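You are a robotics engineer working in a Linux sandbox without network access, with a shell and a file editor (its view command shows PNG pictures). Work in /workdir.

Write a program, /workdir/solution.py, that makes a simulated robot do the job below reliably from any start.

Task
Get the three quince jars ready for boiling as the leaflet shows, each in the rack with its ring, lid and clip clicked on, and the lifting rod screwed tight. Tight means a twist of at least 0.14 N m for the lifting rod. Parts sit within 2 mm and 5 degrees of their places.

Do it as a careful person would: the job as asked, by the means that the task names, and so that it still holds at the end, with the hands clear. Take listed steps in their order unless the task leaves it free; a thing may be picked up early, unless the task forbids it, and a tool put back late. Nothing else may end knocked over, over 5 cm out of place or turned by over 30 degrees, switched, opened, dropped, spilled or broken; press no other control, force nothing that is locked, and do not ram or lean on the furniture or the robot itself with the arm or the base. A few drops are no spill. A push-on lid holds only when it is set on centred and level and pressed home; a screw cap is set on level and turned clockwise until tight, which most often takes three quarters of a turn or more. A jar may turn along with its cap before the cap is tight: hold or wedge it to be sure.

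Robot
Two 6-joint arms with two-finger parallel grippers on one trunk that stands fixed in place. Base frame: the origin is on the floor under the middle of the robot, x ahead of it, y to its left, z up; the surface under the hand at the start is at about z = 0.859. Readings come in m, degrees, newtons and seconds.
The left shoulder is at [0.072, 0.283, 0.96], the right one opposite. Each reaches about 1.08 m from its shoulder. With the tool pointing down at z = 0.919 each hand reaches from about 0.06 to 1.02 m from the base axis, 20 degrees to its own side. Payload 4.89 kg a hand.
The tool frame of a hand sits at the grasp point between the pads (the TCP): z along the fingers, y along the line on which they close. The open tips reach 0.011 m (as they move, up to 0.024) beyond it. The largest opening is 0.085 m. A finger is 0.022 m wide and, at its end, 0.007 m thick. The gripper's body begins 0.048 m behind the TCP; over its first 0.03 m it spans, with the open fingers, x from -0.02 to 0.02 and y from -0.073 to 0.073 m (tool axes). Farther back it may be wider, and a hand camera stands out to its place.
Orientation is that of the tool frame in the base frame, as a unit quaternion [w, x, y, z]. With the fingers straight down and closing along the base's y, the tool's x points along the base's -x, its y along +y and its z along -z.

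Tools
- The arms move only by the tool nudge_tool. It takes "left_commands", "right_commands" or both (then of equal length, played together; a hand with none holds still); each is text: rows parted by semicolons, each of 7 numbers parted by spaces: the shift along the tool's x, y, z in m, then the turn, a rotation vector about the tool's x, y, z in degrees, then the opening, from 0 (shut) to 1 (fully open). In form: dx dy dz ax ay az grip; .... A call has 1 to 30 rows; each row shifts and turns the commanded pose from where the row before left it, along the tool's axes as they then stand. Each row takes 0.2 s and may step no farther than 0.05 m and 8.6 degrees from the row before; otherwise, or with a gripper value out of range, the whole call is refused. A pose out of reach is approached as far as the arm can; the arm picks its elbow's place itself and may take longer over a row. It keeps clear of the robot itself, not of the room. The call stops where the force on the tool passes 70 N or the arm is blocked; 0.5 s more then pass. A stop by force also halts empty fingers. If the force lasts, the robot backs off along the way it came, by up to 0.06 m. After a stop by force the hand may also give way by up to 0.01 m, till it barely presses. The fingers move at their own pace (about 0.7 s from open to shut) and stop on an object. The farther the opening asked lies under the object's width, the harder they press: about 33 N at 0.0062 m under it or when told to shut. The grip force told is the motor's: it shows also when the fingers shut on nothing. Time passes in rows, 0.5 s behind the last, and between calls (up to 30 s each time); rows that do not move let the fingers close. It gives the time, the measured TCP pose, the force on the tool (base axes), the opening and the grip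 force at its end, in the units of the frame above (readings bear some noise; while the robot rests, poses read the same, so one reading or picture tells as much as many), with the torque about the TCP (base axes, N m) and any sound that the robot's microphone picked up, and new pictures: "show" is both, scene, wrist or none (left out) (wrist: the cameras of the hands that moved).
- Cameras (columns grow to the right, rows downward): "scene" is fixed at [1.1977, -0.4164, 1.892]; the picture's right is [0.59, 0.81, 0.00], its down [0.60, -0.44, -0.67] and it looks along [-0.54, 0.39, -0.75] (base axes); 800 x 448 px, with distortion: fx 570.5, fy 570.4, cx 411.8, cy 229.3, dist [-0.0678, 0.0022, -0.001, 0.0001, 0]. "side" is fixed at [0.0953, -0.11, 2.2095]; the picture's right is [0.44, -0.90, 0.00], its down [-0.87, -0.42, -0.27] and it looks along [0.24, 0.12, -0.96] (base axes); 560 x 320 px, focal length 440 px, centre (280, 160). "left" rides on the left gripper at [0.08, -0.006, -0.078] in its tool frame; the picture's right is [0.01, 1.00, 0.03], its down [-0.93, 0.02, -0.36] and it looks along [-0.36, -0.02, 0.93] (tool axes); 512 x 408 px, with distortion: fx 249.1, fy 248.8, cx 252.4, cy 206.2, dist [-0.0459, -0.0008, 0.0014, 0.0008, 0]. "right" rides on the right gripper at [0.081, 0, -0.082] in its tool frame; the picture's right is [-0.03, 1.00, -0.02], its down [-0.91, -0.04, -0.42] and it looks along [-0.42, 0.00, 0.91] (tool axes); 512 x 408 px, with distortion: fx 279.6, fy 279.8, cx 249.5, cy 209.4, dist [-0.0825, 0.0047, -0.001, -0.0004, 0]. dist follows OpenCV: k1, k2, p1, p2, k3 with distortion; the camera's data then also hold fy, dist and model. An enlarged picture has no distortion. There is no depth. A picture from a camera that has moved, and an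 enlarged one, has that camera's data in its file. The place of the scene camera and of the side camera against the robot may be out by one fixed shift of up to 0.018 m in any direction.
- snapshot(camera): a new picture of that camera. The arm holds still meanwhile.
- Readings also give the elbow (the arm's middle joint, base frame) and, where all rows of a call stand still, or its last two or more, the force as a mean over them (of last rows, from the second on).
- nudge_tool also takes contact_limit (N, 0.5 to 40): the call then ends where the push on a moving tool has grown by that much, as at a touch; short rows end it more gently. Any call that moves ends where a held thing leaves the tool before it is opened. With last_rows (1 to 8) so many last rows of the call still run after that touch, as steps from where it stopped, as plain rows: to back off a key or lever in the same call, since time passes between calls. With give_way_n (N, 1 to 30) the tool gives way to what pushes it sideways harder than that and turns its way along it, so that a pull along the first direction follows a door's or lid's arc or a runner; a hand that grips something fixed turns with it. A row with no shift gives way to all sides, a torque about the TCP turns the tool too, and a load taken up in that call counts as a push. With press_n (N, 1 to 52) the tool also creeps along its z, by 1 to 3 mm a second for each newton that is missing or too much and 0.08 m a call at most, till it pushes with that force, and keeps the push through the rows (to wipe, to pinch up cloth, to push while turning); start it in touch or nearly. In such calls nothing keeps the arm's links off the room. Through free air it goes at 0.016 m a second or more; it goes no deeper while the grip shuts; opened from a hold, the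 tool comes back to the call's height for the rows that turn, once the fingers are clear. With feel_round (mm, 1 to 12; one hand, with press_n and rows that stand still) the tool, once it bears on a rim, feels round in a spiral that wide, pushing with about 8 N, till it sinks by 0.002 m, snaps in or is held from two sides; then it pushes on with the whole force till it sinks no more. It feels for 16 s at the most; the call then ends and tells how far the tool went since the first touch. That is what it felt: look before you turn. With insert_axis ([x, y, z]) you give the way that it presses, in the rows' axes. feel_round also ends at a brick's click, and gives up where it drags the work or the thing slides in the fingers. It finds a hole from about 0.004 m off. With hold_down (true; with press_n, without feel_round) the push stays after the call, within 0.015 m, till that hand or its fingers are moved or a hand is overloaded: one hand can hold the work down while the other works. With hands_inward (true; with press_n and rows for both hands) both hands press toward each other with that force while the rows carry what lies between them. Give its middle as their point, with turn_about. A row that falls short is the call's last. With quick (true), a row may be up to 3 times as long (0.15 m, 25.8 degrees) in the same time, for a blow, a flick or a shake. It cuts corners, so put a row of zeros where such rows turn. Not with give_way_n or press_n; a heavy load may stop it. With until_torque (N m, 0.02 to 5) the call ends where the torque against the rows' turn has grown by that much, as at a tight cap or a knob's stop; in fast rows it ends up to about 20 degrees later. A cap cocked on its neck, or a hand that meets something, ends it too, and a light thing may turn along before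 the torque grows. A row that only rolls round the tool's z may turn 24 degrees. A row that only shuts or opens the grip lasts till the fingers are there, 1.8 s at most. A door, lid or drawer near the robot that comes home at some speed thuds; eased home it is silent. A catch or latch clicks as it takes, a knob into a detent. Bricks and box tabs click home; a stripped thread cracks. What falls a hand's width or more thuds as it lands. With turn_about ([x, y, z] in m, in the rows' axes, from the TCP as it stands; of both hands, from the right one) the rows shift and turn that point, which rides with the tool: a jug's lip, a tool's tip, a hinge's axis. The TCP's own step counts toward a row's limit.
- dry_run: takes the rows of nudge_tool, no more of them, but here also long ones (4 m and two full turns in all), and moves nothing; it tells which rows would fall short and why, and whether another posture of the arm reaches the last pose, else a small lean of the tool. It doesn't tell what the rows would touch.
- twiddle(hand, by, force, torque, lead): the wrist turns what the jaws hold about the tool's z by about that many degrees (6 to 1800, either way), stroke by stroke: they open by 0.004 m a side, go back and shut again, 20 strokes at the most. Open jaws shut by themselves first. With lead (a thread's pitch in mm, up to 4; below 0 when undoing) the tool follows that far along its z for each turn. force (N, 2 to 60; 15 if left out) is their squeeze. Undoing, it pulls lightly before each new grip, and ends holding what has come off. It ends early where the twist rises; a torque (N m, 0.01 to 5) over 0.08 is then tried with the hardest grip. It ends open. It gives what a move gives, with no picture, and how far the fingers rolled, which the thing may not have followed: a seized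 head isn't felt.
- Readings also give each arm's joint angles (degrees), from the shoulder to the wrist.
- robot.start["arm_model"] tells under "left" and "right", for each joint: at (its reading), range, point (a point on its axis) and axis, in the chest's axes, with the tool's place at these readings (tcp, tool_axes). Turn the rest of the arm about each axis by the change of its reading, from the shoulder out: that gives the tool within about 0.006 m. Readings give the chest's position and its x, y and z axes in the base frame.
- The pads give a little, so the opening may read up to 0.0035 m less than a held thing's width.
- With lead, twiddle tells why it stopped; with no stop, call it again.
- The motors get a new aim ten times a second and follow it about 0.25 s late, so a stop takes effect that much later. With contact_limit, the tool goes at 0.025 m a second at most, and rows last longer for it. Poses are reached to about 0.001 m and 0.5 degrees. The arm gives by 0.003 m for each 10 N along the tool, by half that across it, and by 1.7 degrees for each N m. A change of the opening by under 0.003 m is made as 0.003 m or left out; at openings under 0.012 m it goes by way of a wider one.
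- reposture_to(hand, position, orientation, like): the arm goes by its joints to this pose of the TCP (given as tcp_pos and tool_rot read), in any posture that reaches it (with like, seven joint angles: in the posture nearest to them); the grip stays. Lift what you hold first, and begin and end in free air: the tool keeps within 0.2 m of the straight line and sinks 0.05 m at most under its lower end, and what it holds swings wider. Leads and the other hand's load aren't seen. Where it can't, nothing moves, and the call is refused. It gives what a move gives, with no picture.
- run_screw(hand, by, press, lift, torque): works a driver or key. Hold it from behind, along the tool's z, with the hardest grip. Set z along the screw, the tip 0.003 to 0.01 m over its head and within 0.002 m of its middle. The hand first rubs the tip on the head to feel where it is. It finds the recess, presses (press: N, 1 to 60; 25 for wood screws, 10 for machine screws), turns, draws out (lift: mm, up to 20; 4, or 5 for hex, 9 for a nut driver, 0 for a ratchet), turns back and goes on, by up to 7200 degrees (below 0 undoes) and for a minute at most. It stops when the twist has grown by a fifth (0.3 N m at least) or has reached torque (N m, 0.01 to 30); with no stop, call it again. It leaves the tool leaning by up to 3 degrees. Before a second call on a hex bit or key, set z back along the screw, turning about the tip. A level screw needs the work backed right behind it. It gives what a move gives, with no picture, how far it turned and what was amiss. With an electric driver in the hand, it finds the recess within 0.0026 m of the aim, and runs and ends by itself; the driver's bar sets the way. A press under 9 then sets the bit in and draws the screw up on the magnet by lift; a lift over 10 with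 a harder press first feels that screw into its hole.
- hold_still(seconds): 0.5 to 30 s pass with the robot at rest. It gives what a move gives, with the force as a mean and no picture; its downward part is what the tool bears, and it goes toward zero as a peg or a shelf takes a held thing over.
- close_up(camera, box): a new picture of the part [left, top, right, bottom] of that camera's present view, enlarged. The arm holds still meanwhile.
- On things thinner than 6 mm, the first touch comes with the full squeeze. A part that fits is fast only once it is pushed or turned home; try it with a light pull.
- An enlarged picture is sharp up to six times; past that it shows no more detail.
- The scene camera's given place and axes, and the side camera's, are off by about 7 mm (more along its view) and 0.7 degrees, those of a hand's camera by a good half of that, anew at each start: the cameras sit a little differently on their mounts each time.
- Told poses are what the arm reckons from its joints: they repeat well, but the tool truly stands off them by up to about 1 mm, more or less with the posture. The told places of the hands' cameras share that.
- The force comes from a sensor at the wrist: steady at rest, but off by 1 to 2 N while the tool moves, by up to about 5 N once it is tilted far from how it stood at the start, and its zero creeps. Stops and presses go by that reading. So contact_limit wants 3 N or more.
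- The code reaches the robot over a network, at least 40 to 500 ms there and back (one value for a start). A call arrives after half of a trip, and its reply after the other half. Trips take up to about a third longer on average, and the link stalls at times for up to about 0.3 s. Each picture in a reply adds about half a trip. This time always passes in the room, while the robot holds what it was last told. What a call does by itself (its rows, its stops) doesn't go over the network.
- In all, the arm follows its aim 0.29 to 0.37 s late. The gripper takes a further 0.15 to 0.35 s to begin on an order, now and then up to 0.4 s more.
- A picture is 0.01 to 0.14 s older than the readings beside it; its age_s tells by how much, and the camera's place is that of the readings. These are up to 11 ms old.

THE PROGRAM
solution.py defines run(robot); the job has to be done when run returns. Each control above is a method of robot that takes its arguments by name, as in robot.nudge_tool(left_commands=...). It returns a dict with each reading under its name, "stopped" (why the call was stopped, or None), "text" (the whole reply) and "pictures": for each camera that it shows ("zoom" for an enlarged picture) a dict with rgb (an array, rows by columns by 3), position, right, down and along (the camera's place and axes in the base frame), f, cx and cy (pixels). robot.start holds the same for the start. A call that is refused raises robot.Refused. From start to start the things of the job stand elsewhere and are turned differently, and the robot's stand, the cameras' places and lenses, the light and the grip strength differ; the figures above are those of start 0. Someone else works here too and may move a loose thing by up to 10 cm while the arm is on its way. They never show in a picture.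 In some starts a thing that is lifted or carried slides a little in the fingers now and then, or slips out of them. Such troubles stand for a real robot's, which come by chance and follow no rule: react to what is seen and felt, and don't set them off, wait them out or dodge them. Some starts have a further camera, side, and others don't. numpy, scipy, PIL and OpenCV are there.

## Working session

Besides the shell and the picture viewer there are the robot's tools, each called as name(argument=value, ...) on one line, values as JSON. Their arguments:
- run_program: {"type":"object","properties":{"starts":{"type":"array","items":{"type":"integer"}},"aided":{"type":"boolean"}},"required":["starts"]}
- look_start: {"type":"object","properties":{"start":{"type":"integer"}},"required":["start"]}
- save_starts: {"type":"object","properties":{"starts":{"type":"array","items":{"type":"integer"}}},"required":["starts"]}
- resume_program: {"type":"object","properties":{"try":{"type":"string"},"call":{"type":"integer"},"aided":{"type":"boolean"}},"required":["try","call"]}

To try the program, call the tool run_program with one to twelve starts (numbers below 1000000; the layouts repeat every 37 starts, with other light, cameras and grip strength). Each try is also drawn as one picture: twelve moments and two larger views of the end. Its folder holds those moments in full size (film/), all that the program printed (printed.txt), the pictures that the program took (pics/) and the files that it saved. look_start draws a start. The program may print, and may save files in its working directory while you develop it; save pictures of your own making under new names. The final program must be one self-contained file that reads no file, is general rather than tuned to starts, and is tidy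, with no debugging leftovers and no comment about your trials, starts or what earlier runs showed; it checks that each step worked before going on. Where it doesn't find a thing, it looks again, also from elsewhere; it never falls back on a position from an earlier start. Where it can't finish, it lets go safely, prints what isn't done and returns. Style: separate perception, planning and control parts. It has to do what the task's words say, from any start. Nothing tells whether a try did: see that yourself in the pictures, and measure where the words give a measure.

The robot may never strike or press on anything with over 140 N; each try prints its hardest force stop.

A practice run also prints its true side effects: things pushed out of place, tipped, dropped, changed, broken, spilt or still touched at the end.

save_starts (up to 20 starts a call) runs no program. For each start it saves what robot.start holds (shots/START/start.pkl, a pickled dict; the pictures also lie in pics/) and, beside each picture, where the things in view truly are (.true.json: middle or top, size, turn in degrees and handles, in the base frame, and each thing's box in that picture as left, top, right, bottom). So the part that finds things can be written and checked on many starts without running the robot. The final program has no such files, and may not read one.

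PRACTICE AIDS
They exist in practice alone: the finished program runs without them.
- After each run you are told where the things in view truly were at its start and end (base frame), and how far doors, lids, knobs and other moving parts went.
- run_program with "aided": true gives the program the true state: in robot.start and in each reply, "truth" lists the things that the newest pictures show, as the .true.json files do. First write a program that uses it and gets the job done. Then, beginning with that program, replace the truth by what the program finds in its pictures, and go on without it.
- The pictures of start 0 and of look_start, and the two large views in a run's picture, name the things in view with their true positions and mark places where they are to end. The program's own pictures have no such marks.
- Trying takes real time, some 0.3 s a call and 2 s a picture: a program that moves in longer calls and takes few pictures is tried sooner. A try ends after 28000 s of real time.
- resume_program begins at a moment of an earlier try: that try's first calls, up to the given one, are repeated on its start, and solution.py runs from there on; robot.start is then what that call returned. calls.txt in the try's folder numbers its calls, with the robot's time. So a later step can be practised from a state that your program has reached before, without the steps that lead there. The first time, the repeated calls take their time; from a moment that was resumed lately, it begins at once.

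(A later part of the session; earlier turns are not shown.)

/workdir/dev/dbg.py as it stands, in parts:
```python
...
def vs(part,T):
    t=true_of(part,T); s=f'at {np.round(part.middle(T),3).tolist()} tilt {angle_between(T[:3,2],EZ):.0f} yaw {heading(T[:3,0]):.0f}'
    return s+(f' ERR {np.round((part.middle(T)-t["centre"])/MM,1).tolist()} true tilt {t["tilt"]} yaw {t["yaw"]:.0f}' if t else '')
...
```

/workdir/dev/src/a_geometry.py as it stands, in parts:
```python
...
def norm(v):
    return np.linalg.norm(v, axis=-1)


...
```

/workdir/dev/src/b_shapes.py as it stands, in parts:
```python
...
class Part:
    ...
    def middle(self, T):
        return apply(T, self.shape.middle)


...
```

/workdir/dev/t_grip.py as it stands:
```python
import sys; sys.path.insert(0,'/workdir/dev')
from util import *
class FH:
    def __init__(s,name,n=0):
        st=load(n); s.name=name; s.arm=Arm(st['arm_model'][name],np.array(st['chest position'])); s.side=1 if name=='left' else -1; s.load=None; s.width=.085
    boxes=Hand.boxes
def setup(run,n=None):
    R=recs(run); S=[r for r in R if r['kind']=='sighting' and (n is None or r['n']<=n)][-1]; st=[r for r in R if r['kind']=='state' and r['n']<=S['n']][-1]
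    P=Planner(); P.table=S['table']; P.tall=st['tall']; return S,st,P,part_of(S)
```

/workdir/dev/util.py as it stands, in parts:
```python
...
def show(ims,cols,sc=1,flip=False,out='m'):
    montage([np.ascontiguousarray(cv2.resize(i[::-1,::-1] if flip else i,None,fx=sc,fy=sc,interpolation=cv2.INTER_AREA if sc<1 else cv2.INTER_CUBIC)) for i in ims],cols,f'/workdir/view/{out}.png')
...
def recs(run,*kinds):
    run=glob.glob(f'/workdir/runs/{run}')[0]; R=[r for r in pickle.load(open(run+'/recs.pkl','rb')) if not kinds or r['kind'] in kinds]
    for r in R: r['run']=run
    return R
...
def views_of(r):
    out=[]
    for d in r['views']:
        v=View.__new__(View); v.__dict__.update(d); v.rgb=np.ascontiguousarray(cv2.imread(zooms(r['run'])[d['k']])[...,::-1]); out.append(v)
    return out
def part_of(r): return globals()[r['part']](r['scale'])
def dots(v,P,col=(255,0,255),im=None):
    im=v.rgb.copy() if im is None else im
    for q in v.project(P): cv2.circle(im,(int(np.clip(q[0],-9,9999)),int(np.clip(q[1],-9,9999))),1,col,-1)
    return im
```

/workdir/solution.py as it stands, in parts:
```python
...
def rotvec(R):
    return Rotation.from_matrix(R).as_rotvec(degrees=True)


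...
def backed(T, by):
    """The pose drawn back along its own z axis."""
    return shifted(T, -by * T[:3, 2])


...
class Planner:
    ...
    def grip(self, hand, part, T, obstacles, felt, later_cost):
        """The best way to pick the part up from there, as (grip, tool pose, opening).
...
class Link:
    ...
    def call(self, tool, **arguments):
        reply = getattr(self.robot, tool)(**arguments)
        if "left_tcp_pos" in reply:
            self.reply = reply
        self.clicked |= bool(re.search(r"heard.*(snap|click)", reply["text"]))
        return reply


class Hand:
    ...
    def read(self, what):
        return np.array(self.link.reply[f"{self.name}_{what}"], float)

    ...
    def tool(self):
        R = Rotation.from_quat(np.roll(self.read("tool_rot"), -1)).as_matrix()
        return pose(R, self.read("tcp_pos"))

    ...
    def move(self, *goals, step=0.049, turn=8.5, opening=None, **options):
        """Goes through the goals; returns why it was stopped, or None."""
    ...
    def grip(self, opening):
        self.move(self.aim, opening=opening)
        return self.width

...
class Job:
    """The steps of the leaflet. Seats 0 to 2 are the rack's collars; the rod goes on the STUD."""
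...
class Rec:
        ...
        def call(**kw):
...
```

run_program(starts=[84,85,86,87,88,90,91,92,93,94,95,96], aided=true)

```text
start 84: the program ran to its end; ended at 1932 s after 963 calls; force stops 0; side effects: none; picture: runs/034_start84/film.png
truly, at the start (base frame, m): bottling rack middle [0.591, 0.058, 0.869], turned -63.0 degrees; bottling jar middle [0.622, 0.388, 0.902], turned -10.0 degrees; rubber ring middle [0.709, -0.127, 0.876], turned 17.0 degrees; glass lid middle [0.607, -0.141, 0.873], turned 169.0 degrees; bottling jar middle [0.695, 0.41, 0.902], turned 134.0 degrees; rubber ring middle [0.727, -0.219, 0.876], turned 30.0 degrees; glass lid middle [0.546, -0.246, 0.873], turned -135.0 degrees; bottling jar middle [0.617, 0.294, 0.902], turned 9.0 degrees; rubber ring middle [0.748, -0.304, 0.876], turned -165.0 degrees; glass lid middle [0.651, -0.26, 0.873], turned -87.0 degrees; spring clip middle [0.503, 0.294, 0.872], turned 100.0 degrees; spring clip middle [0.802, 0.213, 0.87], turned 45.0 degrees; spring clip middle [0.543, 0.4, 0.872], turned -135.0 degrees; lifting rod middle [0.74, 0.333, 0.876], turned 48.0 degrees; bottling rack right board middle [0.663, -0.228, 0.864], turned -77.0 degrees; bottling rack left board middle [0.636, 0.311, 0.875], turned -85.0 degrees
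truly, at the end (base frame, m): bottling rack middle [0.591, 0.058, 0.869], turned -63.0 degrees; bottling jar middle [0.641, 0.084, 0.898], turned -43.0 degrees; rubber ring middle [0.594, 0.006, 0.927], turned 27.0 degrees; glass lid middle [0.642, 0.084, 0.936], turned -174.0 degrees; bottling jar middle [0.545, 0.089, 0.898], turned 81.0 degrees; rubber ring middle [0.551, 0.092, 0.927], turned 27.0 degrees; glass lid middle [0.545, 0.09, 0.936], turned -99.0 degrees; bottling jar middle [0.589, 0.003, 0.898], turned -19.0 degrees; rubber ring middle [0.647, 0.086, 0.927], turned 27.0 degrees; glass lid middle [0.589, 0.003, 0.936], turned -71.0 degrees; spring clip middle [0.545, 0.089, 0.935], turned 117.0 degrees; spring clip middle [0.589, 0.003, 0.935], turned 117.0 degrees; spring clip middle [0.641, 0.084, 0.935], turned 117.0 degrees; lifting rod middle [0.591, 0.058, 0.946], turned 38.0 degrees; bottling rack left board middle [0.636, 0.311, 0.875], turned -85.0 degrees
All three jars are closed in the rack, and the lifting rod is tight.

start 85: the program ran to its end; ended at 1958 s after 856 calls; force stops 0; side effects: none; picture: runs/034_start85/film.png
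truly, at the start (base frame, m): bottling rack middle [0.729, -0.001, 0.866], turned -87.0 degrees; bottling jar middle [0.633, 0.363, 0.899], turned -43.0 degrees; rubber ring middle [0.759, -0.17, 0.872], turned 13.0 degrees; glass lid middle [0.646, -0.151, 0.87], turned -13.0 degrees; bottling jar middle [0.728, 0.404, 0.899], turned 14.0 degrees; rubber ring middle [0.76, -0.262, 0.872], turned 165.0 degrees; glass lid middle [0.627, -0.299, 0.87], turned -65.0 degrees; bottling jar middle [0.791, 0.09, 0.882], turned 8.0 degrees; rubber ring middle [0.75, -0.359, 0.872], turned 180.0 degrees; glass lid middle [0.604, -0.375, 0.87], turned -94.0 degrees; spring clip middle [0.735, 0.284, 0.869], turned 66.0 degrees; spring clip middle [0.843, 0.372, 0.869], turned 84.0 degrees; spring clip middle [0.85, 0.148, 0.869], turned -69.0 degrees; lifting rod middle [0.643, 0.175, 0.869], turned -92.0 degrees; bottling rack right board middle [0.688, -0.258, 0.861], turned -93.0 degrees; bottling rack left board middle [0.723, 0.277, 0.872], turned -101.0 degrees
truly, at the end (base frame, m): bottling rack middle [0.729, -0.001, 0.866], turned -87.0 degrees; bottling jar middle [0.785, 0.002, 0.895], turned -65.0 degrees; rubber ring middle [0.79, 0.002, 0.924], turned 1.0 degrees; glass lid middle [0.701, 0.045, 0.932], turned 5.0 degrees; bottling jar middle [0.704, -0.051, 0.895], turned -18.0 degrees; rubber ring middle [0.711, -0.051, 0.924], turned 3.0 degrees; glass lid middle [0.704, -0.05, 0.932], turned -48.0 degrees; bottling jar middle [0.7, 0.045, 0.895], turned 123.0 degrees; rubber ring middle [0.707, 0.045, 0.924], turned 4.0 degrees; glass lid middle [0.785, 0.002, 0.932], turned -66.0 degrees; spring clip middle [0.704, -0.051, 0.932], turned 92.0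 degrees; spring clip middle [0.785, 0.002, 0.932], turned 92.0 degrees; spring clip middle [0.7, 0.045, 0.932], turned 92.0 degrees; lifting rod middle [0.729, -0.001, 0.943], turned -160.0 degrees
truly, parts that move: fondue fork drawer slides from 0 (shut) to 361 (open) mm: 0 at the start, 0 to 0 on the way, 0 at the end; linen drawer slides from 0 (shut) to 361 (open) mm: 0 at the start, 0 to 0 on the way, 0 at the end
Trying again: the lid is no longer where it was.
All three jars are closed in the rack, and the lifting rod is tight.

start 86: the program ran to its end; ended at 1972 s after 889 calls; force stops 0; side effects: none; picture: runs/034_start86/film.png
truly, at the start (base frame, m): bottling rack middle [0.551, 0.007, 0.88], turned -102.0 degrees; bottling jar middle [0.51, 0.317, 0.912], turned 91.0 degrees; rubber ring middle [0.649, -0.168, 0.885], turned -19.0 degrees; glass lid middle [0.578, -0.218, 0.883], turned 101.0 degrees; bottling jar middle [0.76, 0.318, 0.912], turned -106.0 degrees; rubber ring middle [0.641, -0.267, 0.885], turned 162.0 degrees; glass lid middle [0.458, -0.261, 0.883], turned 156.0 degrees; bottling jar middle [0.676, 0.231, 0.912], turned -75.0 degrees; rubber ring middle [0.64, -0.355, 0.885], turned -2.0 degrees; glass lid middle [0.454, -0.339, 0.883], turned 74.0 degrees; spring clip middle [0.493, 0.23, 0.883], turned 176.0 degrees; spring clip middle [0.769, 0.138, 0.871], turned -156.0 degrees; spring clip middle [0.613, 0.356, 0.883], turned 16.0 degrees; lifting rod middle [0.719, 0.447, 0.877], turned -109.0 degrees; bottling rack right board middle [0.575, -0.26, 0.874], turned -92.0 degrees; hazelnut cup middle [0.738, -0.486, 0.903], turned -125.0 degrees
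truly, at the end (base frame, m): bottling rack middle [0.55, 0.007, 0.88], turned -102.0 degrees; bottling jar middle [0.605, -0.004, 0.909], turned 109.0 degrees; rubber ring middle [0.519, -0.035, 0.937], turned -11.0 degrees; glass lid middle [0.533, 0.06, 0.945], turned 120.0 degrees; bottling jar middle [0.514, -0.034, 0.909], turned -118.0 degrees; rubber ring middle [0.539, 0.058, 0.937], turned -12.0 degrees; glass lid middle [0.605, -0.004, 0.945], turned 154.0 degrees; bottling jar middle [0.533, 0.06, 0.909], turned -72.0 degrees; rubber ring middle [0.611, -0.006, 0.937], turned -12.0 degrees; glass lid middle [0.514, -0.033, 0.945], turned 117.0 degrees; spring clip middle [0.605, -0.004, 0.945], turned 78.0 degrees; spring clip middle [0.514, -0.034, 0.945], turned 78.0 degrees; spring clip middle [0.533, 0.06, 0.945], turned 78.0 degrees; lifting rod middle [0.55, 0.007, 0.956], turned 75.0 degrees; bottling rack right board middle [0.575, -0.26, 0.874], turned -92.0 degrees; bottling rack left board middle [0.615, 0.265, 0.886], turned -102.0 degrees
Trying again: the clip could not be reached.
Trying again: the clip could not be reached.
Trying again: the clip was missed.
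All three jars are closed in the rack, and the lifting rod is tight.

start 87: the program ran to its end; ended at 1829 s after 927 calls; force stops 0; side effects: none; picture: runs/034_start87/film.png
truly, at the start (base frame, m): bottling rack middle [0.595, -0.038, 0.868], turned -18.0 degrees; bottling jar middle [0.563, 0.256, 0.899], turned 125.0 degrees; rubber ring middle [0.683, -0.243, 0.876], turned 179.0 degrees; glass lid middle [0.463, -0.321, 0.873], turned -179.0 degrees; bottling jar middle [0.61, 0.422, 0.879], turned 170.0 degrees; rubber ring middle [0.674, -0.331, 0.876], turned 173.0 degrees; glass lid middle [0.528, -0.323, 0.873], turned 36.0 degrees; bottling jar middle [0.702, 0.248, 0.899], turned 48.0 degrees; rubber ring middle [0.668, -0.43, 0.876], turned 162.0 degrees; glass lid middle [0.53, -0.41, 0.873], turned 77.0 degrees; spring clip middle [0.788, 0.315, 0.866], turned 43.0 degrees; spring clip middle [0.487, 0.235, 0.871], turned 65.0 degrees; spring clip middle [0.681, 0.33, 0.871], turned 99.0 degrees; lifting rod middle [0.572, 0.144, 0.874], turned 25.0 degrees; bottling rack left board middle [0.622, 0.237, 0.874], turned -96.0 degrees; bottling rack right board middle [0.609, -0.328, 0.865], turned -94.0 degrees
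truly, at the end (base frame, m): bottling rack middle [0.595, -0.036, 0.868], turned -21.0 degrees; bottling jar middle [0.628, -0.075, 0.896], turned 103.0 degrees; rubber ring middle [0.63, -0.07, 0.922], turned 68.0 degrees; glass lid middle [0.615, 0.012, 0.93], turned -116.0 degrees; bottling jar middle [0.544, -0.043, 0.896], turned 69.0 degrees; rubber ring middle [0.546, -0.038, 0.922], turned 69.0 degrees; glass lid middle [0.628, -0.076, 0.93], turned 50.0 degrees; bottling jar middle [0.615, 0.013, 0.896], turned 18.0 degrees; rubber ring middle [0.617, 0.018, 0.922], turned 70.0 degrees; glass lid middle [0.543, -0.043, 0.93], turned 101.0 degrees; spring clip middle [0.544, -0.043, 0.93], turned -21.0 degrees; spring clip middle [0.628, -0.075, 0.93], turned -21.0 degrees; spring clip middle [0.615, 0.013, 0.93], turned -21.0 degrees; lifting rod middle [0.595, -0.036, 0.94], turned 142.0 degrees; bottling rack right board middle [0.609, -0.328, 0.865], turned -94.0 degrees; raclette cheese slice middle [0.533, 0.654, 0.862]
Trying again: the jar is no longer where it was.
Trying again: the ring slipped out of the fingers.
Trying again: the ring slipped out of the fingers.
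Trying again: the ring does not sit right.
All three jars are closed in the rack, and the lifting rod is tight.

start 88: the program ran to its end; ended at 1838 s after 869 calls; force stops 0; side effects: none; picture: runs/034_start88/film.png
truly, at the start (base frame, m): bottling rack middle [0.469, 0.106, 0.873], turned 104.0 degrees; bottling jar middle [0.453, 0.375, 0.905], turned -173.0 degrees; rubber ring middle [0.575, -0.056, 0.88], turned -3.0 degrees; glass lid middle [0.384, -0.03, 0.877], turned 157.0 degrees; bottling jar middle [0.535, 0.589, 0.884], turned 175.0 degrees; rubber ring middle [0.566, -0.148, 0.88], turned -24.0 degrees; glass lid middle [0.432, -0.131, 0.877], turned 24.0 degrees; bottling jar middle [0.732, 0.345, 0.884], turned 90.0 degrees; rubber ring middle [0.562, -0.242, 0.88], turned 172.0 degrees; glass lid middle [0.441, -0.205, 0.877], turned 122.0 degrees; spring clip middle [0.627, 0.402, 0.875], turned 75.0 degrees; spring clip middle [0.611, 0.517, 0.875], turned -139.0 degrees; spring clip middle [0.532, 0.396, 0.875], turned -79.0 degrees; lifting rod middle [0.469, 0.5, 0.882], turned -7.0 degrees; bottling rack right board middle [0.505, -0.144, 0.868], turned -94.0 degrees; bottling rack left board middle [0.528, 0.4, 0.878], turned -96.0 degrees
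truly, at the end (base frame, m): bottling rack middle [0.469, 0.105, 0.873], turned 104.0 degrees; bottling jar middle [0.485, 0.157, 0.901], turned -173.0 degrees; rubber ring middle [0.411, 0.091, 0.929], turned -167.0 degrees; glass lid middle [0.485, 0.157, 0.937], turned 173.0 degrees; bottling jar middle [0.506, 0.067, 0.901], turned 100.0 degrees; rubber ring middle [0.501, 0.065, 0.929], turned -165.0 degrees; glass lid middle [0.416, 0.093, 0.937], turned 32.0 degrees; bottling jar middle [0.416, 0.093, 0.901], turned 92.0 degrees; rubber ring middle [0.479, 0.157, 0.929], turned -166.0 degrees; glass lid middle [0.506, 0.066, 0.937], turned 135.0 degrees; spring clip middle [0.416, 0.093, 0.937], turned 105.0 degrees; spring clip middle [0.485, 0.157, 0.937], turned 105.0 degrees; spring clip middle [0.506, 0.067, 0.937], turned 104.0 degrees; lifting rod middle [0.469, 0.105, 0.947], turned -142.0 degrees; bottling rack left board middle [0.528, 0.4, 0.878], turned -96.0 degrees; hazelnut cup middle [0.68, -0.362, 0.896], turned -121.0 degrees
Trying again: the jar slipped out of the fingers.
All three jars are closed in the rack, and the lifting rod is tight.

start 90: the program ran to its end; ended at 1819 s after 782 calls; force stops 0; side effects: none; picture: runs/034_start90/film.png
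truly, at the start (base frame, m): bottling rack middle [0.645, 0.112, 0.866], turned 105.0 degrees; bottling jar middle [0.613, 0.479, 0.898], turned 29.0 degrees; rubber ring middle [0.765, -0.048, 0.874], turned -177.0 degrees; glass lid middle [0.668, -0.054, 0.871], turned 53.0 degrees; bottling jar middle [0.728, 0.486, 0.898], turned -27.0 degrees; rubber ring middle [0.755, -0.14, 0.874], turned 176.0 degrees; glass lid middle [0.555, -0.107, 0.871], turned 76.0 degrees; bottling jar middle [0.832, 0.437, 0.898], turned 151.0 degrees; rubber ring middle [0.744, -0.233, 0.874], turned 178.0 degrees; glass lid middle [0.617, -0.129, 0.871], turned 173.0 degrees; spring clip middle [0.7, 0.402, 0.869], turned 42.0 degrees; spring clip middle [0.797, 0.274, 0.883], turned -169.0 degrees; spring clip middle [0.612, 0.415, 0.869], turned 175.0 degrees; lifting rod middle [0.614, 0.313, 0.879], turned -7.0 degrees; bottling rack left board middle [0.7, 0.398, 0.872], turned -103.0 degrees; bottling rack right board middle [0.687, -0.136, 0.862], turned -95.0 degrees
truly, at the end (base frame, m): bottling rack middle [0.645, 0.112, 0.866], turned 105.0 degrees; bottling jar middle [0.683, 0.073, 0.894], turned -31.0 degrees; rubber ring middle [0.587, 0.097, 0.922], turned -167.0 degrees; glass lid middle [0.594, 0.098, 0.93], turned 62.0 degrees; bottling jar middle [0.659, 0.164, 0.894], turned -52.0 degrees; rubber ring middle [0.653, 0.162, 0.922], turned -166.0 degrees; glass lid middle [0.684, 0.073, 0.93], turned 90.0 degrees; bottling jar middle [0.593, 0.099, 0.894], turned 135.0 degrees; rubber ring middle [0.678, 0.071, 0.922], turned -166.0 degrees; glass lid middle [0.659, 0.164, 0.93], turned -167.0 degrees; spring clip middle [0.659, 0.164, 0.93], turned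 105.0 degrees; spring clip middle [0.593, 0.099, 0.93], turned 105.0 degrees; spring clip middle [0.683, 0.073, 0.93], turned 105.0 degrees; lifting rod middle [0.645, 0.112, 0.941], turned 12.0 degrees
All three jars are closed in the rack, and the lifting rod is tight.

start 91: the program ran to its end; ended at 1527 s after 789 calls; force stops 0; side effects: none; picture: runs/034_start91/film.png
truly, at the start (base frame, m): bottling rack middle [0.541, 0.144, 0.868], turned -71.0 degrees; bottling jar middle [0.445, 0.324, 0.901], turned 139.0 degrees; rubber ring middle [0.644, -0.014, 0.875], turned -165.0 degrees; glass lid middle [0.552, -0.005, 0.872], turned -115.0 degrees; bottling jar middle [0.49, 0.485, 0.901], turned -41.0 degrees; rubber ring middle [0.658, -0.101, 0.875], turned 2.0 degrees; glass lid middle [0.565, -0.117, 0.872], turned 30.0 degrees; bottling jar middle [0.625, 0.523, 0.901], turned 103.0 degrees; rubber ring middle [0.665, -0.191, 0.875], turned 1.0 degrees; glass lid middle [0.452, -0.207, 0.872], turned 86.0 degrees; spring clip middle [0.657, 0.272, 0.859], turned -25.0 degrees; spring clip middle [0.505, 0.285, 0.871], turned -62.0 degrees; spring clip middle [0.413, 0.473, 0.871], turned -34.0 degrees; lifting rod middle [0.518, 0.424, 0.878], turned 165.0 degrees; bottling rack right board middle [0.589, -0.11, 0.863], turned -82.0 degrees; bottling rack left board middle [0.541, 0.421, 0.874], turned -71.0 degrees
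truly, at the end (base frame, m): bottling rack middle [0.541, 0.144, 0.868], turned -71.0 degrees; bottling jar middle [0.53, 0.09, 0.897], turned 113.0 degrees; rubber ring middle [0.536, 0.091, 0.926], turned 18.0 degrees; glass lid middle [0.499, 0.18, 0.934], turned -115.0 degrees; bottling jar middle [0.499, 0.18, 0.897], turned -82.0 degrees; rubber ring middle [0.598, 0.163, 0.926], turned 18.0 degrees; glass lid middle [0.529, 0.09, 0.934], turned 55.0 degrees; bottling jar middle [0.593, 0.161, 0.897], turned 63.0 degrees; rubber ring middle [0.506, 0.182, 0.926], turned 19.0 degrees; glass lid middle [0.593, 0.161, 0.934], turned 99.0 degrees; spring clip middle [0.499, 0.18, 0.934], turned 109.0 degrees; spring clip middle [0.53, 0.09, 0.934], turned 109.0 degrees; spring clip middle [0.593, 0.161, 0.934], turned 109.0 degrees; lifting rod middle [0.541, 0.144, 0.945], turned 129.0 degrees; bottling rack left board middle [0.541, 0.421, 0.874], turned -71.0 degrees
All three jars are closed in the rack, and the lifting rod is tight.

start 92: the program ran to its end; ended at 1695 s after 854 calls; force stops 0; side effects: none; picture: runs/034_start92/film.png
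truly, at the start (base frame, m): bottling rack middle [0.569, 0.092, 0.877], turned -87.0 degrees; bottling jar middle [0.511, 0.488, 0.909], turned 20.0 degrees; rubber ring middle [0.618, -0.095, 0.884], turned -23.0 degrees; glass lid middle [0.521, -0.077, 0.882], turned -152.0 degrees; bottling jar middle [0.543, 0.22, 0.898], turned -70.0 degrees; rubber ring middle [0.615, -0.178, 0.884], turned -20.0 degrees; glass lid middle [0.436, -0.24, 0.882], turned 156.0 degrees; bottling jar middle [0.765, 0.305, 0.888], turned 86.0 degrees; rubber ring middle [0.613, -0.264, 0.884], turned -15.0 degrees; glass lid middle [0.5, -0.287, 0.882], turned 10.0 degrees; spring clip middle [0.409, 0.232, 0.868], turned 174.0 degrees; spring clip middle [0.583, 0.371, 0.88], turned 122.0 degrees; spring clip middle [0.653, 0.476, 0.88], turned 43.0 degrees; lifting rod middle [0.444, 0.434, 0.886], turned -83.0 degrees; bottling rack right board middle [0.552, -0.18, 0.873], turned -91.0 degrees; bottling rack leaflet middle [0.82, -0.038, 0.995], turned -89.0 degrees
truly, at the end (base frame, m): bottling rack middle [0.569, 0.092, 0.877], turned -87.0 degrees; bottling jar middle [0.539, 0.137, 0.906], turned -26.0 degrees; rubber ring middle [0.545, 0.137, 0.934], turned 2.0 degrees; glass lid middle [0.54, 0.137, 0.942], turned -148.0 degrees; bottling jar middle [0.623, 0.094, 0.906], turned -117.0 degrees; rubber ring middle [0.629, 0.094, 0.934], turned 2.0 degrees; glass lid middle [0.623, 0.094, 0.942], turned 169.0 degrees; bottling jar middle [0.544, 0.044, 0.906], turned -158.0 degrees; rubber ring middle [0.549, 0.044, 0.934], turned 3.0 degrees; glass lid middle [0.544, 0.044, 0.942], turned 47.0 degrees; spring clip middle [0.544, 0.044, 0.942], turned 93.0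 degrees; spring clip middle [0.539, 0.137, 0.942], turned 93.0 degrees; spring clip middle [0.623, 0.094, 0.942], turned 93.0 degrees; lifting rod middle [0.569, 0.092, 0.952], turned 180.0 degrees; bottling rack left board middle [0.557, 0.377, 0.883], turned -97.0 degrees; bottling rack right board middle [0.553, -0.179, 0.873], turned -91.0 degrees
Trying again: the rod slipped out of the fingers.
Trying again: the rod slipped out of the fingers.
All three jars are closed in the rack, and the lifting rod is tight.

start 93: the program ran to its end; ended at 1807 s after 907 calls; force stops 0; side effects: none; picture: runs/034_start93/film.png
truly, at the start (base frame, m): bottling rack middle [0.49, -0.056, 0.877], turned 10.0 degrees; bottling jar middle [0.371, 0.286, 0.898], turned -147.0 degrees; rubber ring middle [0.548, -0.227, 0.883], turned 166.0 degrees; glass lid middle [0.434, -0.45, 0.881], turned 27.0 degrees; bottling jar middle [0.524, 0.33, 0.909], turned 126.0 degrees; rubber ring middle [0.535, -0.318, 0.883], turned 175.0 degrees; glass lid middle [0.326, -0.381, 0.881], turned 2.0 degrees; bottling jar middle [0.675, 0.238, 0.909], turned -150.0 degrees; rubber ring middle [0.53, -0.412, 0.883], turned -4.0 degrees; glass lid middle [0.402, -0.31, 0.881], turned 163.0 degrees; spring clip middle [0.45, 0.199, 0.88], turned 161.0 degrees; spring clip middle [0.571, 0.205, 0.88], turned -29.0 degrees; spring clip middle [0.588, 0.293, 0.88], turned -73.0 degrees; lifting rod middle [0.375, 0.189, 0.88], turned 145.0 degrees; bottling rack left board middle [0.529, 0.235, 0.883], turned -108.0 degrees; hazelnut cup middle [0.648, -0.516, 0.9], turned -123.0 degrees
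truly, at the end (base frame, m): bottling rack middle [0.49, -0.056, 0.877], turned 9.0 degrees; bottling jar middle [0.541, -0.075, 0.906], turned 177.0 degrees; rubber ring middle [0.54, -0.069, 0.933], turned 101.0 degrees; glass lid middle [0.45, -0.089, 0.942], turned 82.0 degrees; bottling jar middle [0.482, -0.003, 0.906], turned 60.0 degrees; rubber ring middle [0.481, 0.004, 0.933], turned 99.0 degrees; glass lid middle [0.541, -0.075, 0.942], turned 36.0 degrees; bottling jar middle [0.449, -0.09, 0.906], turned 167.0 degrees; rubber ring middle [0.448, -0.084, 0.933], turned 99.0 degrees; glass lid middle [0.482, -0.002, 0.942], turned -167.0 degrees; spring clip middle [0.482, -0.003, 0.941], turned 9.0 degrees; spring clip middle [0.449, -0.09, 0.941], turned 9.0 degrees; spring clip middle [0.541, -0.075, 0.941], turned 10.0 degrees; lifting rod middle [0.49, -0.056, 0.952], turned -110.0 degrees; bottling rack right board middle [0.473, -0.313, 0.872], turned -94.0 degrees; hazelnut cup middle [0.648, -0.516, 0.9], turned -123.0 degrees
Trying again: the jar slipped out of the fingers.
Trying again: the ring was missed.
Trying again: the clip could not be reached.
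Trying again: the clip could not be reached.
All three jars are closed in the rack, and the lifting rod is tight.

start 94: the program ran to its end; ended at 1956 s after 809 calls; force stops 0; side effects: none; picture: runs/034_start94/film.png
truly, at the start (base frame, m): bottling rack middle [0.652, 0.064, 0.87], turned -79.0 degrees; bottling jar middle [0.503, 0.367, 0.902], turned -100.0 degrees; rubber ring middle [0.686, -0.141, 0.876], turned -21.0 degrees; glass lid middle [0.62, -0.101, 0.874], turned -14.0 degrees; bottling jar middle [0.527, 0.458, 0.902], turned 51.0 degrees; rubber ring middle [0.675, -0.227, 0.876], turned -18.0 degrees; glass lid middle [0.561, -0.21, 0.874], turned -14.0 degrees; bottling jar middle [0.682, 0.311, 0.902], turned -135.0 degrees; rubber ring middle [0.672, -0.325, 0.876], turned 9.0 degrees; glass lid middle [0.53, -0.323, 0.874], turned 115.0 degrees; spring clip middle [0.509, 0.174, 0.861], turned -171.0 degrees; spring clip middle [0.763, 0.297, 0.873], turned 141.0 degrees; spring clip middle [0.609, 0.357, 0.873], turned -17.0 degrees; lifting rod middle [0.693, 0.405, 0.879], turned -173.0 degrees; bottling rack right board middle [0.617, -0.226, 0.865], turned -94.0 degrees; bottling rack left board middle [0.631, 0.323, 0.876], turned -93.0 degrees
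truly, at the end (base frame, m): bottling rack middle [0.652, 0.064, 0.87], turned -79.0 degrees; bottling jar middle [0.618, 0.104, 0.898], turned -134.0 degrees; rubber ring middle [0.641, 0.014, 0.926], turned 11.0 degrees; glass lid middle [0.618, 0.105, 0.934], turned 6.0 degrees; bottling jar middle [0.706, 0.074, 0.898], turned 16.0 degrees; rubber ring middle [0.624, 0.106, 0.926], turned 11.0 degrees; glass lid middle [0.635, 0.013, 0.934], turned 18.0 degrees; bottling jar middle [0.635, 0.013, 0.898], turned -155.0 degrees; rubber ring middle [0.712, 0.074, 0.926], turned 11.0 degrees; glass lid middle [0.706, 0.074, 0.934], turned 135.0 degrees; spring clip middle [0.618, 0.104, 0.934], turned 101.0 degrees; spring clip middle [0.706, 0.074, 0.934], turned 101.0 degrees; spring clip middle [0.635, 0.013, 0.934], turned 100.0 degrees; lifting rod middle [0.652, 0.064, 0.945], turned -166.0 degrees; bottling rack left board middle [0.631, 0.323, 0.876], turned -93.0 degrees
truly, parts that move: fondue fork drawer slides from 0 (shut) to 361 (open) mm: 0 at the start, 0 to 0 on the way, 0 at the end
Trying again: the ring slipped out of the fingers.
All three jars are closed in the rack, and the lifting rod is tight.

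start 95: the program ran to its end; ended at 1691 s after 813 calls; force stops 0; side effects: none; picture: runs/034_start95/film.png
truly, at the start (base frame, m): bottling rack middle [0.508, 0.156, 0.87], turned -73.0 degrees; bottling jar middle [0.684, 0.324, 0.896], turned 94.0 degrees; rubber ring middle [0.629, -0.019, 0.877], turned -171.0 degrees; glass lid middle [0.434, -0.028, 0.874], turned 39.0 degrees; bottling jar middle [0.455, 0.538, 0.902], turned 146.0 degrees; rubber ring middle [0.643, -0.105, 0.877], turned -165.0 degrees; glass lid middle [0.473, -0.142, 0.874], turned 16.0 degrees; bottling jar middle [0.719, 0.405, 0.882], turned 97.0 degrees; rubber ring middle [0.651, -0.196, 0.877], turned 5.0 degrees; glass lid middle [0.501, -0.221, 0.874], turned -178.0 degrees; spring clip middle [0.377, 0.499, 0.873], turned 170.0 degrees; spring clip middle [0.576, 0.492, 0.873], turned -17.0 degrees; spring clip middle [0.486, 0.453, 0.873], turned -157.0 degrees; lifting rod middle [0.377, 0.385, 0.873], turned -122.0 degrees; bottling rack left board middle [0.505, 0.429, 0.876], turned -83.0 degrees; bottling rack right board middle [0.572, -0.115, 0.866], turned -84.0 degrees
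truly, at the end (base frame, m): bottling rack middle [0.508, 0.156, 0.87], turned -73.0 degrees; bottling jar middle [0.469, 0.192, 0.899], turned 123.0 degrees; rubber ring middle [0.475, 0.194, 0.926], turned 19.0 degrees; glass lid middle [0.559, 0.172, 0.934], turned 36.0 degrees; bottling jar middle [0.56, 0.172, 0.899], turned 103.0 degrees; rubber ring middle [0.502, 0.106, 0.926], turned 17.0 degrees; glass lid middle [0.497, 0.105, 0.934], turned 58.0 degrees; bottling jar middle [0.497, 0.104, 0.899], turned -143.0 degrees; rubber ring middle [0.566, 0.173, 0.926], turned 17.0 degrees; glass lid middle [0.47, 0.192, 0.934], turned -146.0 degrees; spring clip middle [0.56, 0.172, 0.934], turned 107.0 degrees; spring clip middle [0.497, 0.104, 0.934], turned 106.0 degrees; spring clip middle [0.469, 0.192, 0.934], turned 107.0 degrees; lifting rod middle [0.508, 0.156, 0.944], turned -42.0 degrees; bottling rack left board middle [0.505, 0.429, 0.876], turned -83.0 degrees; juice glass middle [0.642, 0.635, 0.901], turned 96.0 degrees
All three jars are closed in the rack, and the lifting rod is tight.

start 96: the program ran to its end; ended at 1639 s after 774 calls; force stops 0; side effects: none; picture: runs/034_start96/film.png
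truly, at the start (base frame, m): bottling rack middle [0.625, -0.026, 0.882], turned -100.0 degrees; bottling jar middle [0.562, 0.358, 0.916], turned -95.0 degrees; rubber ring middle [0.721, -0.187, 0.889], turned -5.0 degrees; glass lid middle [0.534, -0.162, 0.886], turned 172.0 degrees; bottling jar middle [0.632, 0.355, 0.916], turned 148.0 degrees; rubber ring middle [0.711, -0.281, 0.889], turned -8.0 degrees; glass lid middle [0.575, -0.275, 0.886], turned -52.0 degrees; bottling jar middle [0.581, 0.249, 0.916], turned 48.0 degrees; rubber ring middle [0.701, -0.368, 0.889], turned -4.0 degrees; glass lid middle [0.597, -0.37, 0.886], turned 166.0 degrees; spring clip middle [0.802, 0.187, 0.902], turned -66.0 degrees; spring clip middle [0.744, 0.349, 0.885], turned -118.0 degrees; spring clip middle [0.862, 0.147, 0.885], turned -158.0 degrees; lifting rod middle [0.64, 0.23, 0.892], turned -144.0 degrees; bottling rack right board middle [0.649, -0.272, 0.877], turned -95.0 degrees; bottling rack left board middle [0.695, 0.251, 0.888], turned -80.0 degrees
truly, at the end (base frame, m): bottling rack middle [0.624, -0.026, 0.882], turned -101.0 degrees; bottling jar middle [0.679, -0.036, 0.912], turned -136.0 degrees; rubber ring middle [0.685, -0.037, 0.941], turned -11.0 degrees; glass lid middle [0.679, -0.036, 0.949], turned 156.0 degrees; bottling jar middle [0.589, -0.068, 0.912], turned 118.0 degrees; rubber ring middle [0.595, -0.07, 0.941], turned -10.0 degrees; glass lid middle [0.589, -0.068, 0.949], turned -28.0 degrees; bottling jar middle [0.606, 0.026, 0.912], turned -3.0 degrees; rubber ring middle [0.612, 0.025, 0.941], turned -9.0 degrees; glass lid middle [0.606, 0.026, 0.949], turned -158.0 degrees; spring clip middle [0.606, 0.026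, 0.949], turned -101.0 degrees; spring clip middle [0.589, -0.068, 0.949], turned 79.0 degrees; spring clip middle [0.679, -0.036, 0.949], turned 79.0 degrees; lifting rod middle [0.624, -0.026, 0.96], turned -46.0 degrees; bottling rack right board middle [0.649, -0.272, 0.877], turned -95.0 degrees
All three jars are closed in the rack, and the lifting rod is tight.
```

```bash
cd /workdir; for s in 86 93; do echo "--- $s"; grep -v '^#\|^--' runs/034_start$s/log.txt | grep -B3 "SETBACK the clip\|was missed" | grep -v confirm | sed 's/, /,/g;s/\[[0-9.,]*\] col 1.00//' | cut -c1-130; done; echo; for s in 84 85 86 87 88 90 91 92 93 94 95 96; do grep "until_torque" runs/034_start$s/log.txt | sed 's/.*M=\[[^,]*,[^,]*, \([^]]*\)\].*/\1/' | tr '\n' ' '; echo -n "| "; done; echo; grep "twiddle\|until_torque" runs/034_start87/log.txt | sed 's/.*\(twiddle\|nudge_tool\)//;s/p=.*F=/F=/' | cut -c1-230
```

```text
--- 86
== seen clip score 0.74  at [0.77,0.139,0.871] tilt 90 yaw -156 ERR [0.8,0.7,0.3] true tilt 90 yaw -156
== grip cost 3.1 placing False w 3 open 12 lean 0 roll 128 room 1.1
!! SETBACK the clip could not be reached
--
== seen clip score 0.75  at [0.77,0.139,0.871] tilt 90 yaw -156 ERR [1.1,0.8,0.3] true tilt 90 yaw -156
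== grip cost 3.1 placing False w 3 open 12 lean 0 roll 128 room 1.2
!! SETBACK the clip could not be reached
--
== seen clip score 0.74  at [0.77,0.139,0.871] tilt 90 yaw -156 ERR [0.9,0.7,0.3] true tilt 90 yaw -156
== grip cost 2.2 placing False w 61 open 77 lean 0 roll -54 room 4.4
!! SETBACK the clip was missed
--- 93
== seen ring score 0.80  at [0.535,-0.318,0.882] tilt 1 yaw 85 ERR [0.3,0.1,-0.7] true tilt 0 yaw 175
== grip cost 2.0 placing True w 11 open 17 lean 0 roll -173 room 4.3
!! SETBACK the ring was missed
--
== seen clip score 0.67  at [0.45,0.199,0.88] tilt 90 yaw 161 ERR [0.4,-0.3,-0.4] true tilt 90 yaw 161
== grip cost 3.1 placing False w 3 open 17 lean 0 roll 85 room 7.8
!! SETBACK the clip could not be reached
--
== seen clip score 0.67  at [0.45,0.199,0.88] tilt 90 yaw 161 ERR [0.4,-0.3,-0.5] true tilt 90 yaw 161
== grip cost 3.1 placing False w 3 open 17 lean 0 roll 85 room 7.7
!! SETBACK the clip could not be reached

0.26 -0.23 | 0.27 -0.04 | -0.18 | 0.29 0.06 | 0.02 | 0.28 -0.1 | 0.27 -0.09 | 0.21 -0.23 | -0.13 | 0.24 -0.27 | 0.26 -0.14 | -0.09 | 
 {'hand': 'right', 'by': 1080, 'lead': 1.25, 'torque': 0.1} F=[-0.4, -1.6, -0.5] M=[0.22, -0.06, 0.03] w=0.0439 ff=0.1 | fingers rolled: 890.0 / strokes: 6
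 {'hand': 'right', 'by': 1080, 'lead': 1.25, 'torque': 0.1} F=[-0.7, -1.7, -0.7] M=[0.23, -0.08, 0.03] w=0.0439 ff=0.0 | fingers rolled: 900.0 / strokes: 6
 {'hand': 'right', 'by': 1080, 'lead': 1.25, 'torque': 0.1} F=[0.5, -2.2, -0.9] M=[0.29, 0.08, 0.04] w=0.0432 ff=0.1 STOP: the twist at the wrist rose to the torque asked for | fingers rolled: 226.0 / strokes: 4 / stopped: the twi
 {'right_commands': 21, 'press_n': 12, 'until_torque': np.float64(0.26)} F=[-1.1, -2.5, 12.3] M=[0.17, 0.12, 0.29] w=0.0297 ff=44.3
 {'right_commands': 20, 'press_n': 12, 'until_torque': 0.03} F=[0.0, -1.8, 0.3] M=[0.24, 0.0, 0.06] w=0.0297 ff=44.1 STOP: stopped in row 4 (right hand): the torque grew by the amount asked; the commanded pose is now the measured 
```

```bash
cd /workdir && cat > dev/e_twist.py <<'E'


def run(robot):
    job=Job(robot); h=min(job.hands,key=lambda h:h.tool[2,3])
    free=h.read("torque")[2]; h.grip(0); h.move(*[h.aim]*5,press_n=12); T0=h.tool; out=[f"free {free:.2f}"]
    for i in range(16):
        out.append(f"{rotvec(T0[:3,:3].T@h.tool[:3,:3])[2]:.1f}deg:{h.read('torque')[2]-free:.2f}")
        h.link.call("nudge_tool",**{h.name+"_commands":"0 0 0 0 0 0.4 0;0 0 0 0 0 0 0;0 0 0 0 0 0 0"},press_n=12)
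    print(' '.join(out)); h.grip(.05); h.move(backed(h.tool,.06))
E
cat dev/src/*.py dev/e_twist.py > solution.py; for s in 84 87 88; do grep -A1 "until_torque" runs/034_start$s/log.txt | tail -1 | cut -c1-150; done; grep -B7 "SETBACK the clip could not" runs/034_start93/log.txt | grep nudge | head -6 | sed 's/.*nudge_tool//' | cut -c1-200;  grep -B6 "SETBACK the ring was missed" runs/034_start93/log.txt | grep nudge | sed 's/.*nudge_tool//' | cut -c1-170
```

```text
#961 [2886s] t=1924.3 nudge_tool {'right_commands': 1} p=[0.5913, 0.0583, 1.0246] F=[-1.0, -0.2, -0.3] M=[0.03, -0.14, 0.0] w=0.0467 ff=0.0
#925 [2794s] t=1821.6 nudge_tool {'right_commands': 1} p=[0.5953, -0.0354, 1.0143] F=[0.2, -1.8, -0.7] M=[0.26, 0.02, 0.04] w=0.0432 ff=0.1
#867 [2800s] t=1830.2 nudge_tool {'right_commands': 1} p=[0.469, 0.1053, 1.0219] F=[0.3, -0.2, -0.8] M=[-0.01, 0.09, 0.0] w=0.0452 ff=0.0
 {'left_commands': 6} p=[0.4728, 0.1806, 0.9986] F=[0.6, 0.5, -0.2] M=[-0.07, 0.07, -0.02] w=0.0167 ff=0.1
 {'left_commands': 3, 'contact_limit': 4} p=[0.4729, 0.1807, 0.9418] F=[-0.4, 0.4, 0.3] M=[-0.04, -0.08, 0.01] w=0.0167 ff=0.1
 {'left_commands': 3, 'contact_limit': 4} p=[0.473, 0.1796, 0.9274] F=[0.0, 0.3, 0.2] M=[-0.07, -0.03, -0.01] w=0.0167 ff=0.1 STOP: stopped in row 2 (left hand): the force on the tool changed by as mu
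 {'left_commands': 5} p=[0.4722, 0.1801, 0.9675] F=[0.1, 0.3, -0.1] M=[-0.03, 0.01, 0.0] w=0.0167 ff=0.0
 {'left_commands': 6} p=[0.4731, 0.1805, 0.9987] F=[0.5, 0.6, -0.2] M=[-0.08, 0.05, 0.0] w=0.0167 ff=0.0
 {'left_commands': 3, 'contact_limit': 4} p=[0.4729, 0.1801, 0.9421] F=[-0.4, 0.7, 0.1] M=[-0.08, -0.08, 0.01] w=0.0167 ff=0.1
 {'right_commands': 3, 'contact_limit': 4} p=[0.5025, -0.3153, 0.9162] F=[0.2, 0.0, 0.5] M=[-0.01, 0.03, 0.01] w=0.0163 ff=0.0
 {'right_commands': 17, 'contact_limit': 3} p=[0.5029, -0.3153, 0.9077] F=[-0.1, 0.0, 0.9] M=[-0.01, -0.03, 0.02] w=0.0163 ff=0.1 STOP: stopped in row 5 (right hand): the
 {'right_commands': 1} p=[0.5029, -0.3153, 0.9078] F=[-0.2, 0.1, 1.2] M=[-0.06, -0.02, 0.02] w=0.0 ff=26.2
 {'right_commands': 1} p=[0.5029, -0.3153, 0.9078] F=[0.0, 0.2, 0.6] M=[-0.03, -0.01, 0.01] w=0.0167 ff=0.0
 {'right_commands': 4} p=[0.5023, -0.3152, 0.948] F=[0.1, 0.0, 0.1] M=[0.0, 0.01, -0.01] w=0.0167 ff=0.1
```

resume_program(try="034_start84", call=961)

```text
start 84: the program crashed; ended at 1924 s after 0 calls; force stops 0; side effects: the hand isn't clear of pj handle; picture: runs/035_start84/film.png
truly, at the start (base frame, m): bottling rack middle [0.591, 0.058, 0.869], turned -63.0 degrees; bottling jar middle [0.622, 0.388, 0.902], turned -10.0 degrees; rubber ring middle [0.709, -0.127, 0.876], turned 17.0 degrees; glass lid middle [0.607, -0.141, 0.873], turned 169.0 degrees; bottling jar middle [0.695, 0.41, 0.902], turned 134.0 degrees; rubber ring middle [0.727, -0.219, 0.876], turned 30.0 degrees; glass lid middle [0.546, -0.246, 0.873], turned -135.0 degrees; bottling jar middle [0.617, 0.294, 0.902], turned 9.0 degrees; rubber ring middle [0.748, -0.304, 0.876], turned -165.0 degrees; glass lid middle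 [0.651, -0.26, 0.873], turned -87.0 degrees; spring clip middle [0.503, 0.294, 0.872], turned 100.0 degrees; spring clip middle [0.802, 0.213, 0.87], turned 45.0 degrees; spring clip middle [0.543, 0.4, 0.872], turned -135.0 degrees; lifting rod middle [0.74, 0.333, 0.876], turned 48.0 degrees; bottling rack right board middle [0.663, -0.228, 0.864], turned -77.0 degrees; bottling rack left board middle [0.636, 0.311, 0.875], turned -85.0 degrees
truly, at the end (base frame, m): bottling rack middle [0.591, 0.058, 0.869], turned -63.0 degrees; bottling jar middle [0.641, 0.084, 0.898], turned -43.0 degrees; rubber ring middle [0.594, 0.006, 0.927], turned 27.0 degrees; glass lid middle [0.642, 0.084, 0.936], turned -174.0 degrees; bottling jar middle [0.545, 0.089, 0.898], turned 81.0 degrees; rubber ring middle [0.551, 0.092, 0.927], turned 27.0 degrees; glass lid middle [0.545, 0.09, 0.936], turned -99.0 degrees; bottling jar middle [0.589, 0.003, 0.898], turned -19.0 degrees; rubber ring middle [0.647, 0.086, 0.927], turned 27.0 degrees; glass lid middle [0.589, 0.003, 0.936], turned -71.0 degrees; spring clip middle [0.545, 0.089, 0.935], turned 117.0 degrees; spring clip middle [0.589, 0.003, 0.935], turned 117.0 degrees; spring clip middle [0.641, 0.084, 0.935], turned 117.0 degrees; lifting rod middle [0.591, 0.058, 0.946], turned 38.0 degrees; bottling rack left board middle [0.636, 0.311, 0.875], turned -85.0 degrees; bottling rack right board middle [0.663, -0.228, 0.864], turned -77.0 degrees
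Traceback (most recent call last):
  File "solution.py", line 2055, in run
    job=Job(robot); h=min(job.hands,key=lambda h:h.tool[2,3])
  File "solution.py", line 1731, in __init__
    left, right = self.hands = [Hand(self.link, self.planner, name) for name in ("left", "right")]
                                ~~~~^^^^^^^^^^^^^^^^^^^^^^^^^^^^^^^
  File "solution.py", line 1272, in __init__
    self.lens = View(start["pictures"][name])
                     ~~~~~~~~~~~~~~~~~^^^^^^
KeyError: 'left'
```

resume_program(try="034_start88", call=867)

```text
start 88: the program crashed; ended at 1830 s after 0 calls; force stops 0; side effects: the hand isn't clear of pj handle; picture: runs/036_start88/film.png
truly, at the start (base frame, m): bottling rack middle [0.469, 0.106, 0.873], turned 104.0 degrees; bottling jar middle [0.453, 0.375, 0.905], turned -173.0 degrees; rubber ring middle [0.575, -0.056, 0.88], turned -3.0 degrees; glass lid middle [0.384, -0.03, 0.877], turned 157.0 degrees; bottling jar middle [0.535, 0.589, 0.884], turned 175.0 degrees; rubber ring middle [0.566, -0.148, 0.88], turned -24.0 degrees; glass lid middle [0.432, -0.131, 0.877], turned 24.0 degrees; bottling jar middle [0.732, 0.345, 0.884], turned 90.0 degrees; rubber ring middle [0.562, -0.242, 0.88], turned 172.0 degrees; glass lid middle [0.441, -0.205, 0.877], turned 122.0 degrees; spring clip middle [0.627, 0.402, 0.875], turned 75.0 degrees; spring clip middle [0.611, 0.517, 0.875], turned -139.0 degrees; spring clip middle [0.532, 0.396, 0.875], turned -79.0 degrees; lifting rod middle [0.469, 0.5, 0.882], turned -7.0 degrees; bottling rack right board middle [0.505, -0.144, 0.868], turned -94.0 degrees; bottling rack left board middle [0.528, 0.4, 0.878], turned -96.0 degrees
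truly, at the end (base frame, m): bottling rack middle [0.469, 0.105, 0.873], turned 104.0 degrees; bottling jar middle [0.485, 0.157, 0.901], turned -173.0 degrees; rubber ring middle [0.411, 0.091, 0.929], turned -167.0 degrees; glass lid middle [0.485, 0.157, 0.937], turned 173.0 degrees; bottling jar middle [0.506, 0.067, 0.901], turned 100.0 degrees; rubber ring middle [0.501, 0.065, 0.929], turned -165.0 degrees; glass lid middle [0.416, 0.093, 0.937], turned 32.0 degrees; bottling jar middle [0.416, 0.093, 0.901], turned 92.0 degrees; rubber ring middle [0.479, 0.157, 0.929], turned -166.0 degrees; glass lid middle [0.506, 0.066, 0.937], turned 135.0 degrees; spring clip middle [0.416, 0.093, 0.937], turned 105.0 degrees; spring clip middle [0.485, 0.157, 0.937], turned 105.0 degrees; spring clip middle [0.506, 0.067, 0.937], turned 104.0 degrees; lifting rod middle [0.469, 0.105, 0.947], turned -142.0 degrees; bottling rack right board middle [0.505, -0.144, 0.868], turned -94.0 degrees; bottling rack left board middle [0.528, 0.4, 0.878], turned -96.0 degrees
Traceback (most recent call last):
  File "solution.py", line 2055, in run
    job=Job(robot); h=min(job.hands,key=lambda h:h.tool[2,3])
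  File "solution.py", line 1731, in __init__
    left, right = self.hands = [Hand(self.link, self.planner, name) for name in ("left", "right")]
                                ~~~~^^^^^^^^^^^^^^^^^^^^^^^^^^^^^^^
  File "solution.py", line 1272, in __init__
    self.lens = View(start["pictures"][name])
                     ~~~~~~~~~~~~~~~~~^^^^^^
KeyError: 'left'
```

```bash
cd /workdir/dev && cat > t_blk.py <<'E'
from t_grip import *
ims=[]
for run,c in (('034_start93',[.45,.199]),('034_start86',[.77,.139])):
    r=[r for r in recs(run,'sighting') if norm(part_of(r).middle(r['T'])[:2]-c)<.01][0]; vs=views_of(r); O=r['obstacles']; O=O[O[:,2]>r['table']+.015]
    ims+=[dots(v,O,(255,0,255)) for v in (vs[1],vs[3])]
show(ims,4,.72)
E
python3 t_blk.py
```

```text
(no output)
```

View /workdir/view/m.png

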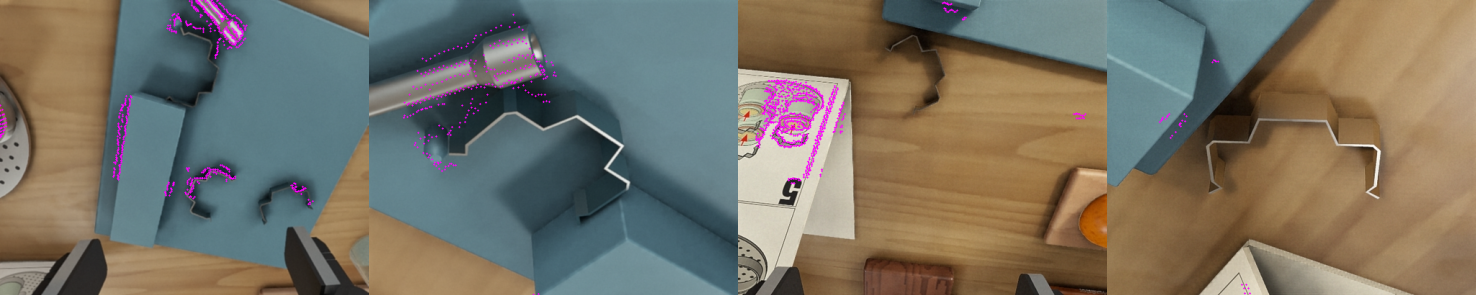

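```bash
cd /workdir
cat > dev/e_twist.py <<'E'
def run(robot):
    def go(rows,**k): return robot.nudge_tool(right_commands=rows,**k)
    still="0 0 0 0 0 0 0"; free=robot.start["right_torque"][2]; go(still); r=go(";".join([still]*5),press_n=12); a0=r["right_joint angles"][-1]; out=[]
    for i in range(18):
        out.append(f"{r['right_joint angles'][-1]-a0:.1f}:{r['right_torque'][2]-free:.2f}")
        r=go("0 0 0 0 0 0.4 0;"+still+";"+still,press_n=12)
    print("deg:Nm",' '.join(out)); go("0 0 0 0 0 0 .6"); go("0 0 -.04 0 0 0 .6;0 0 -.04 0 0 0 .6")
E
cp dev/e_twist.py solution.py
```

```text
(no output)
```

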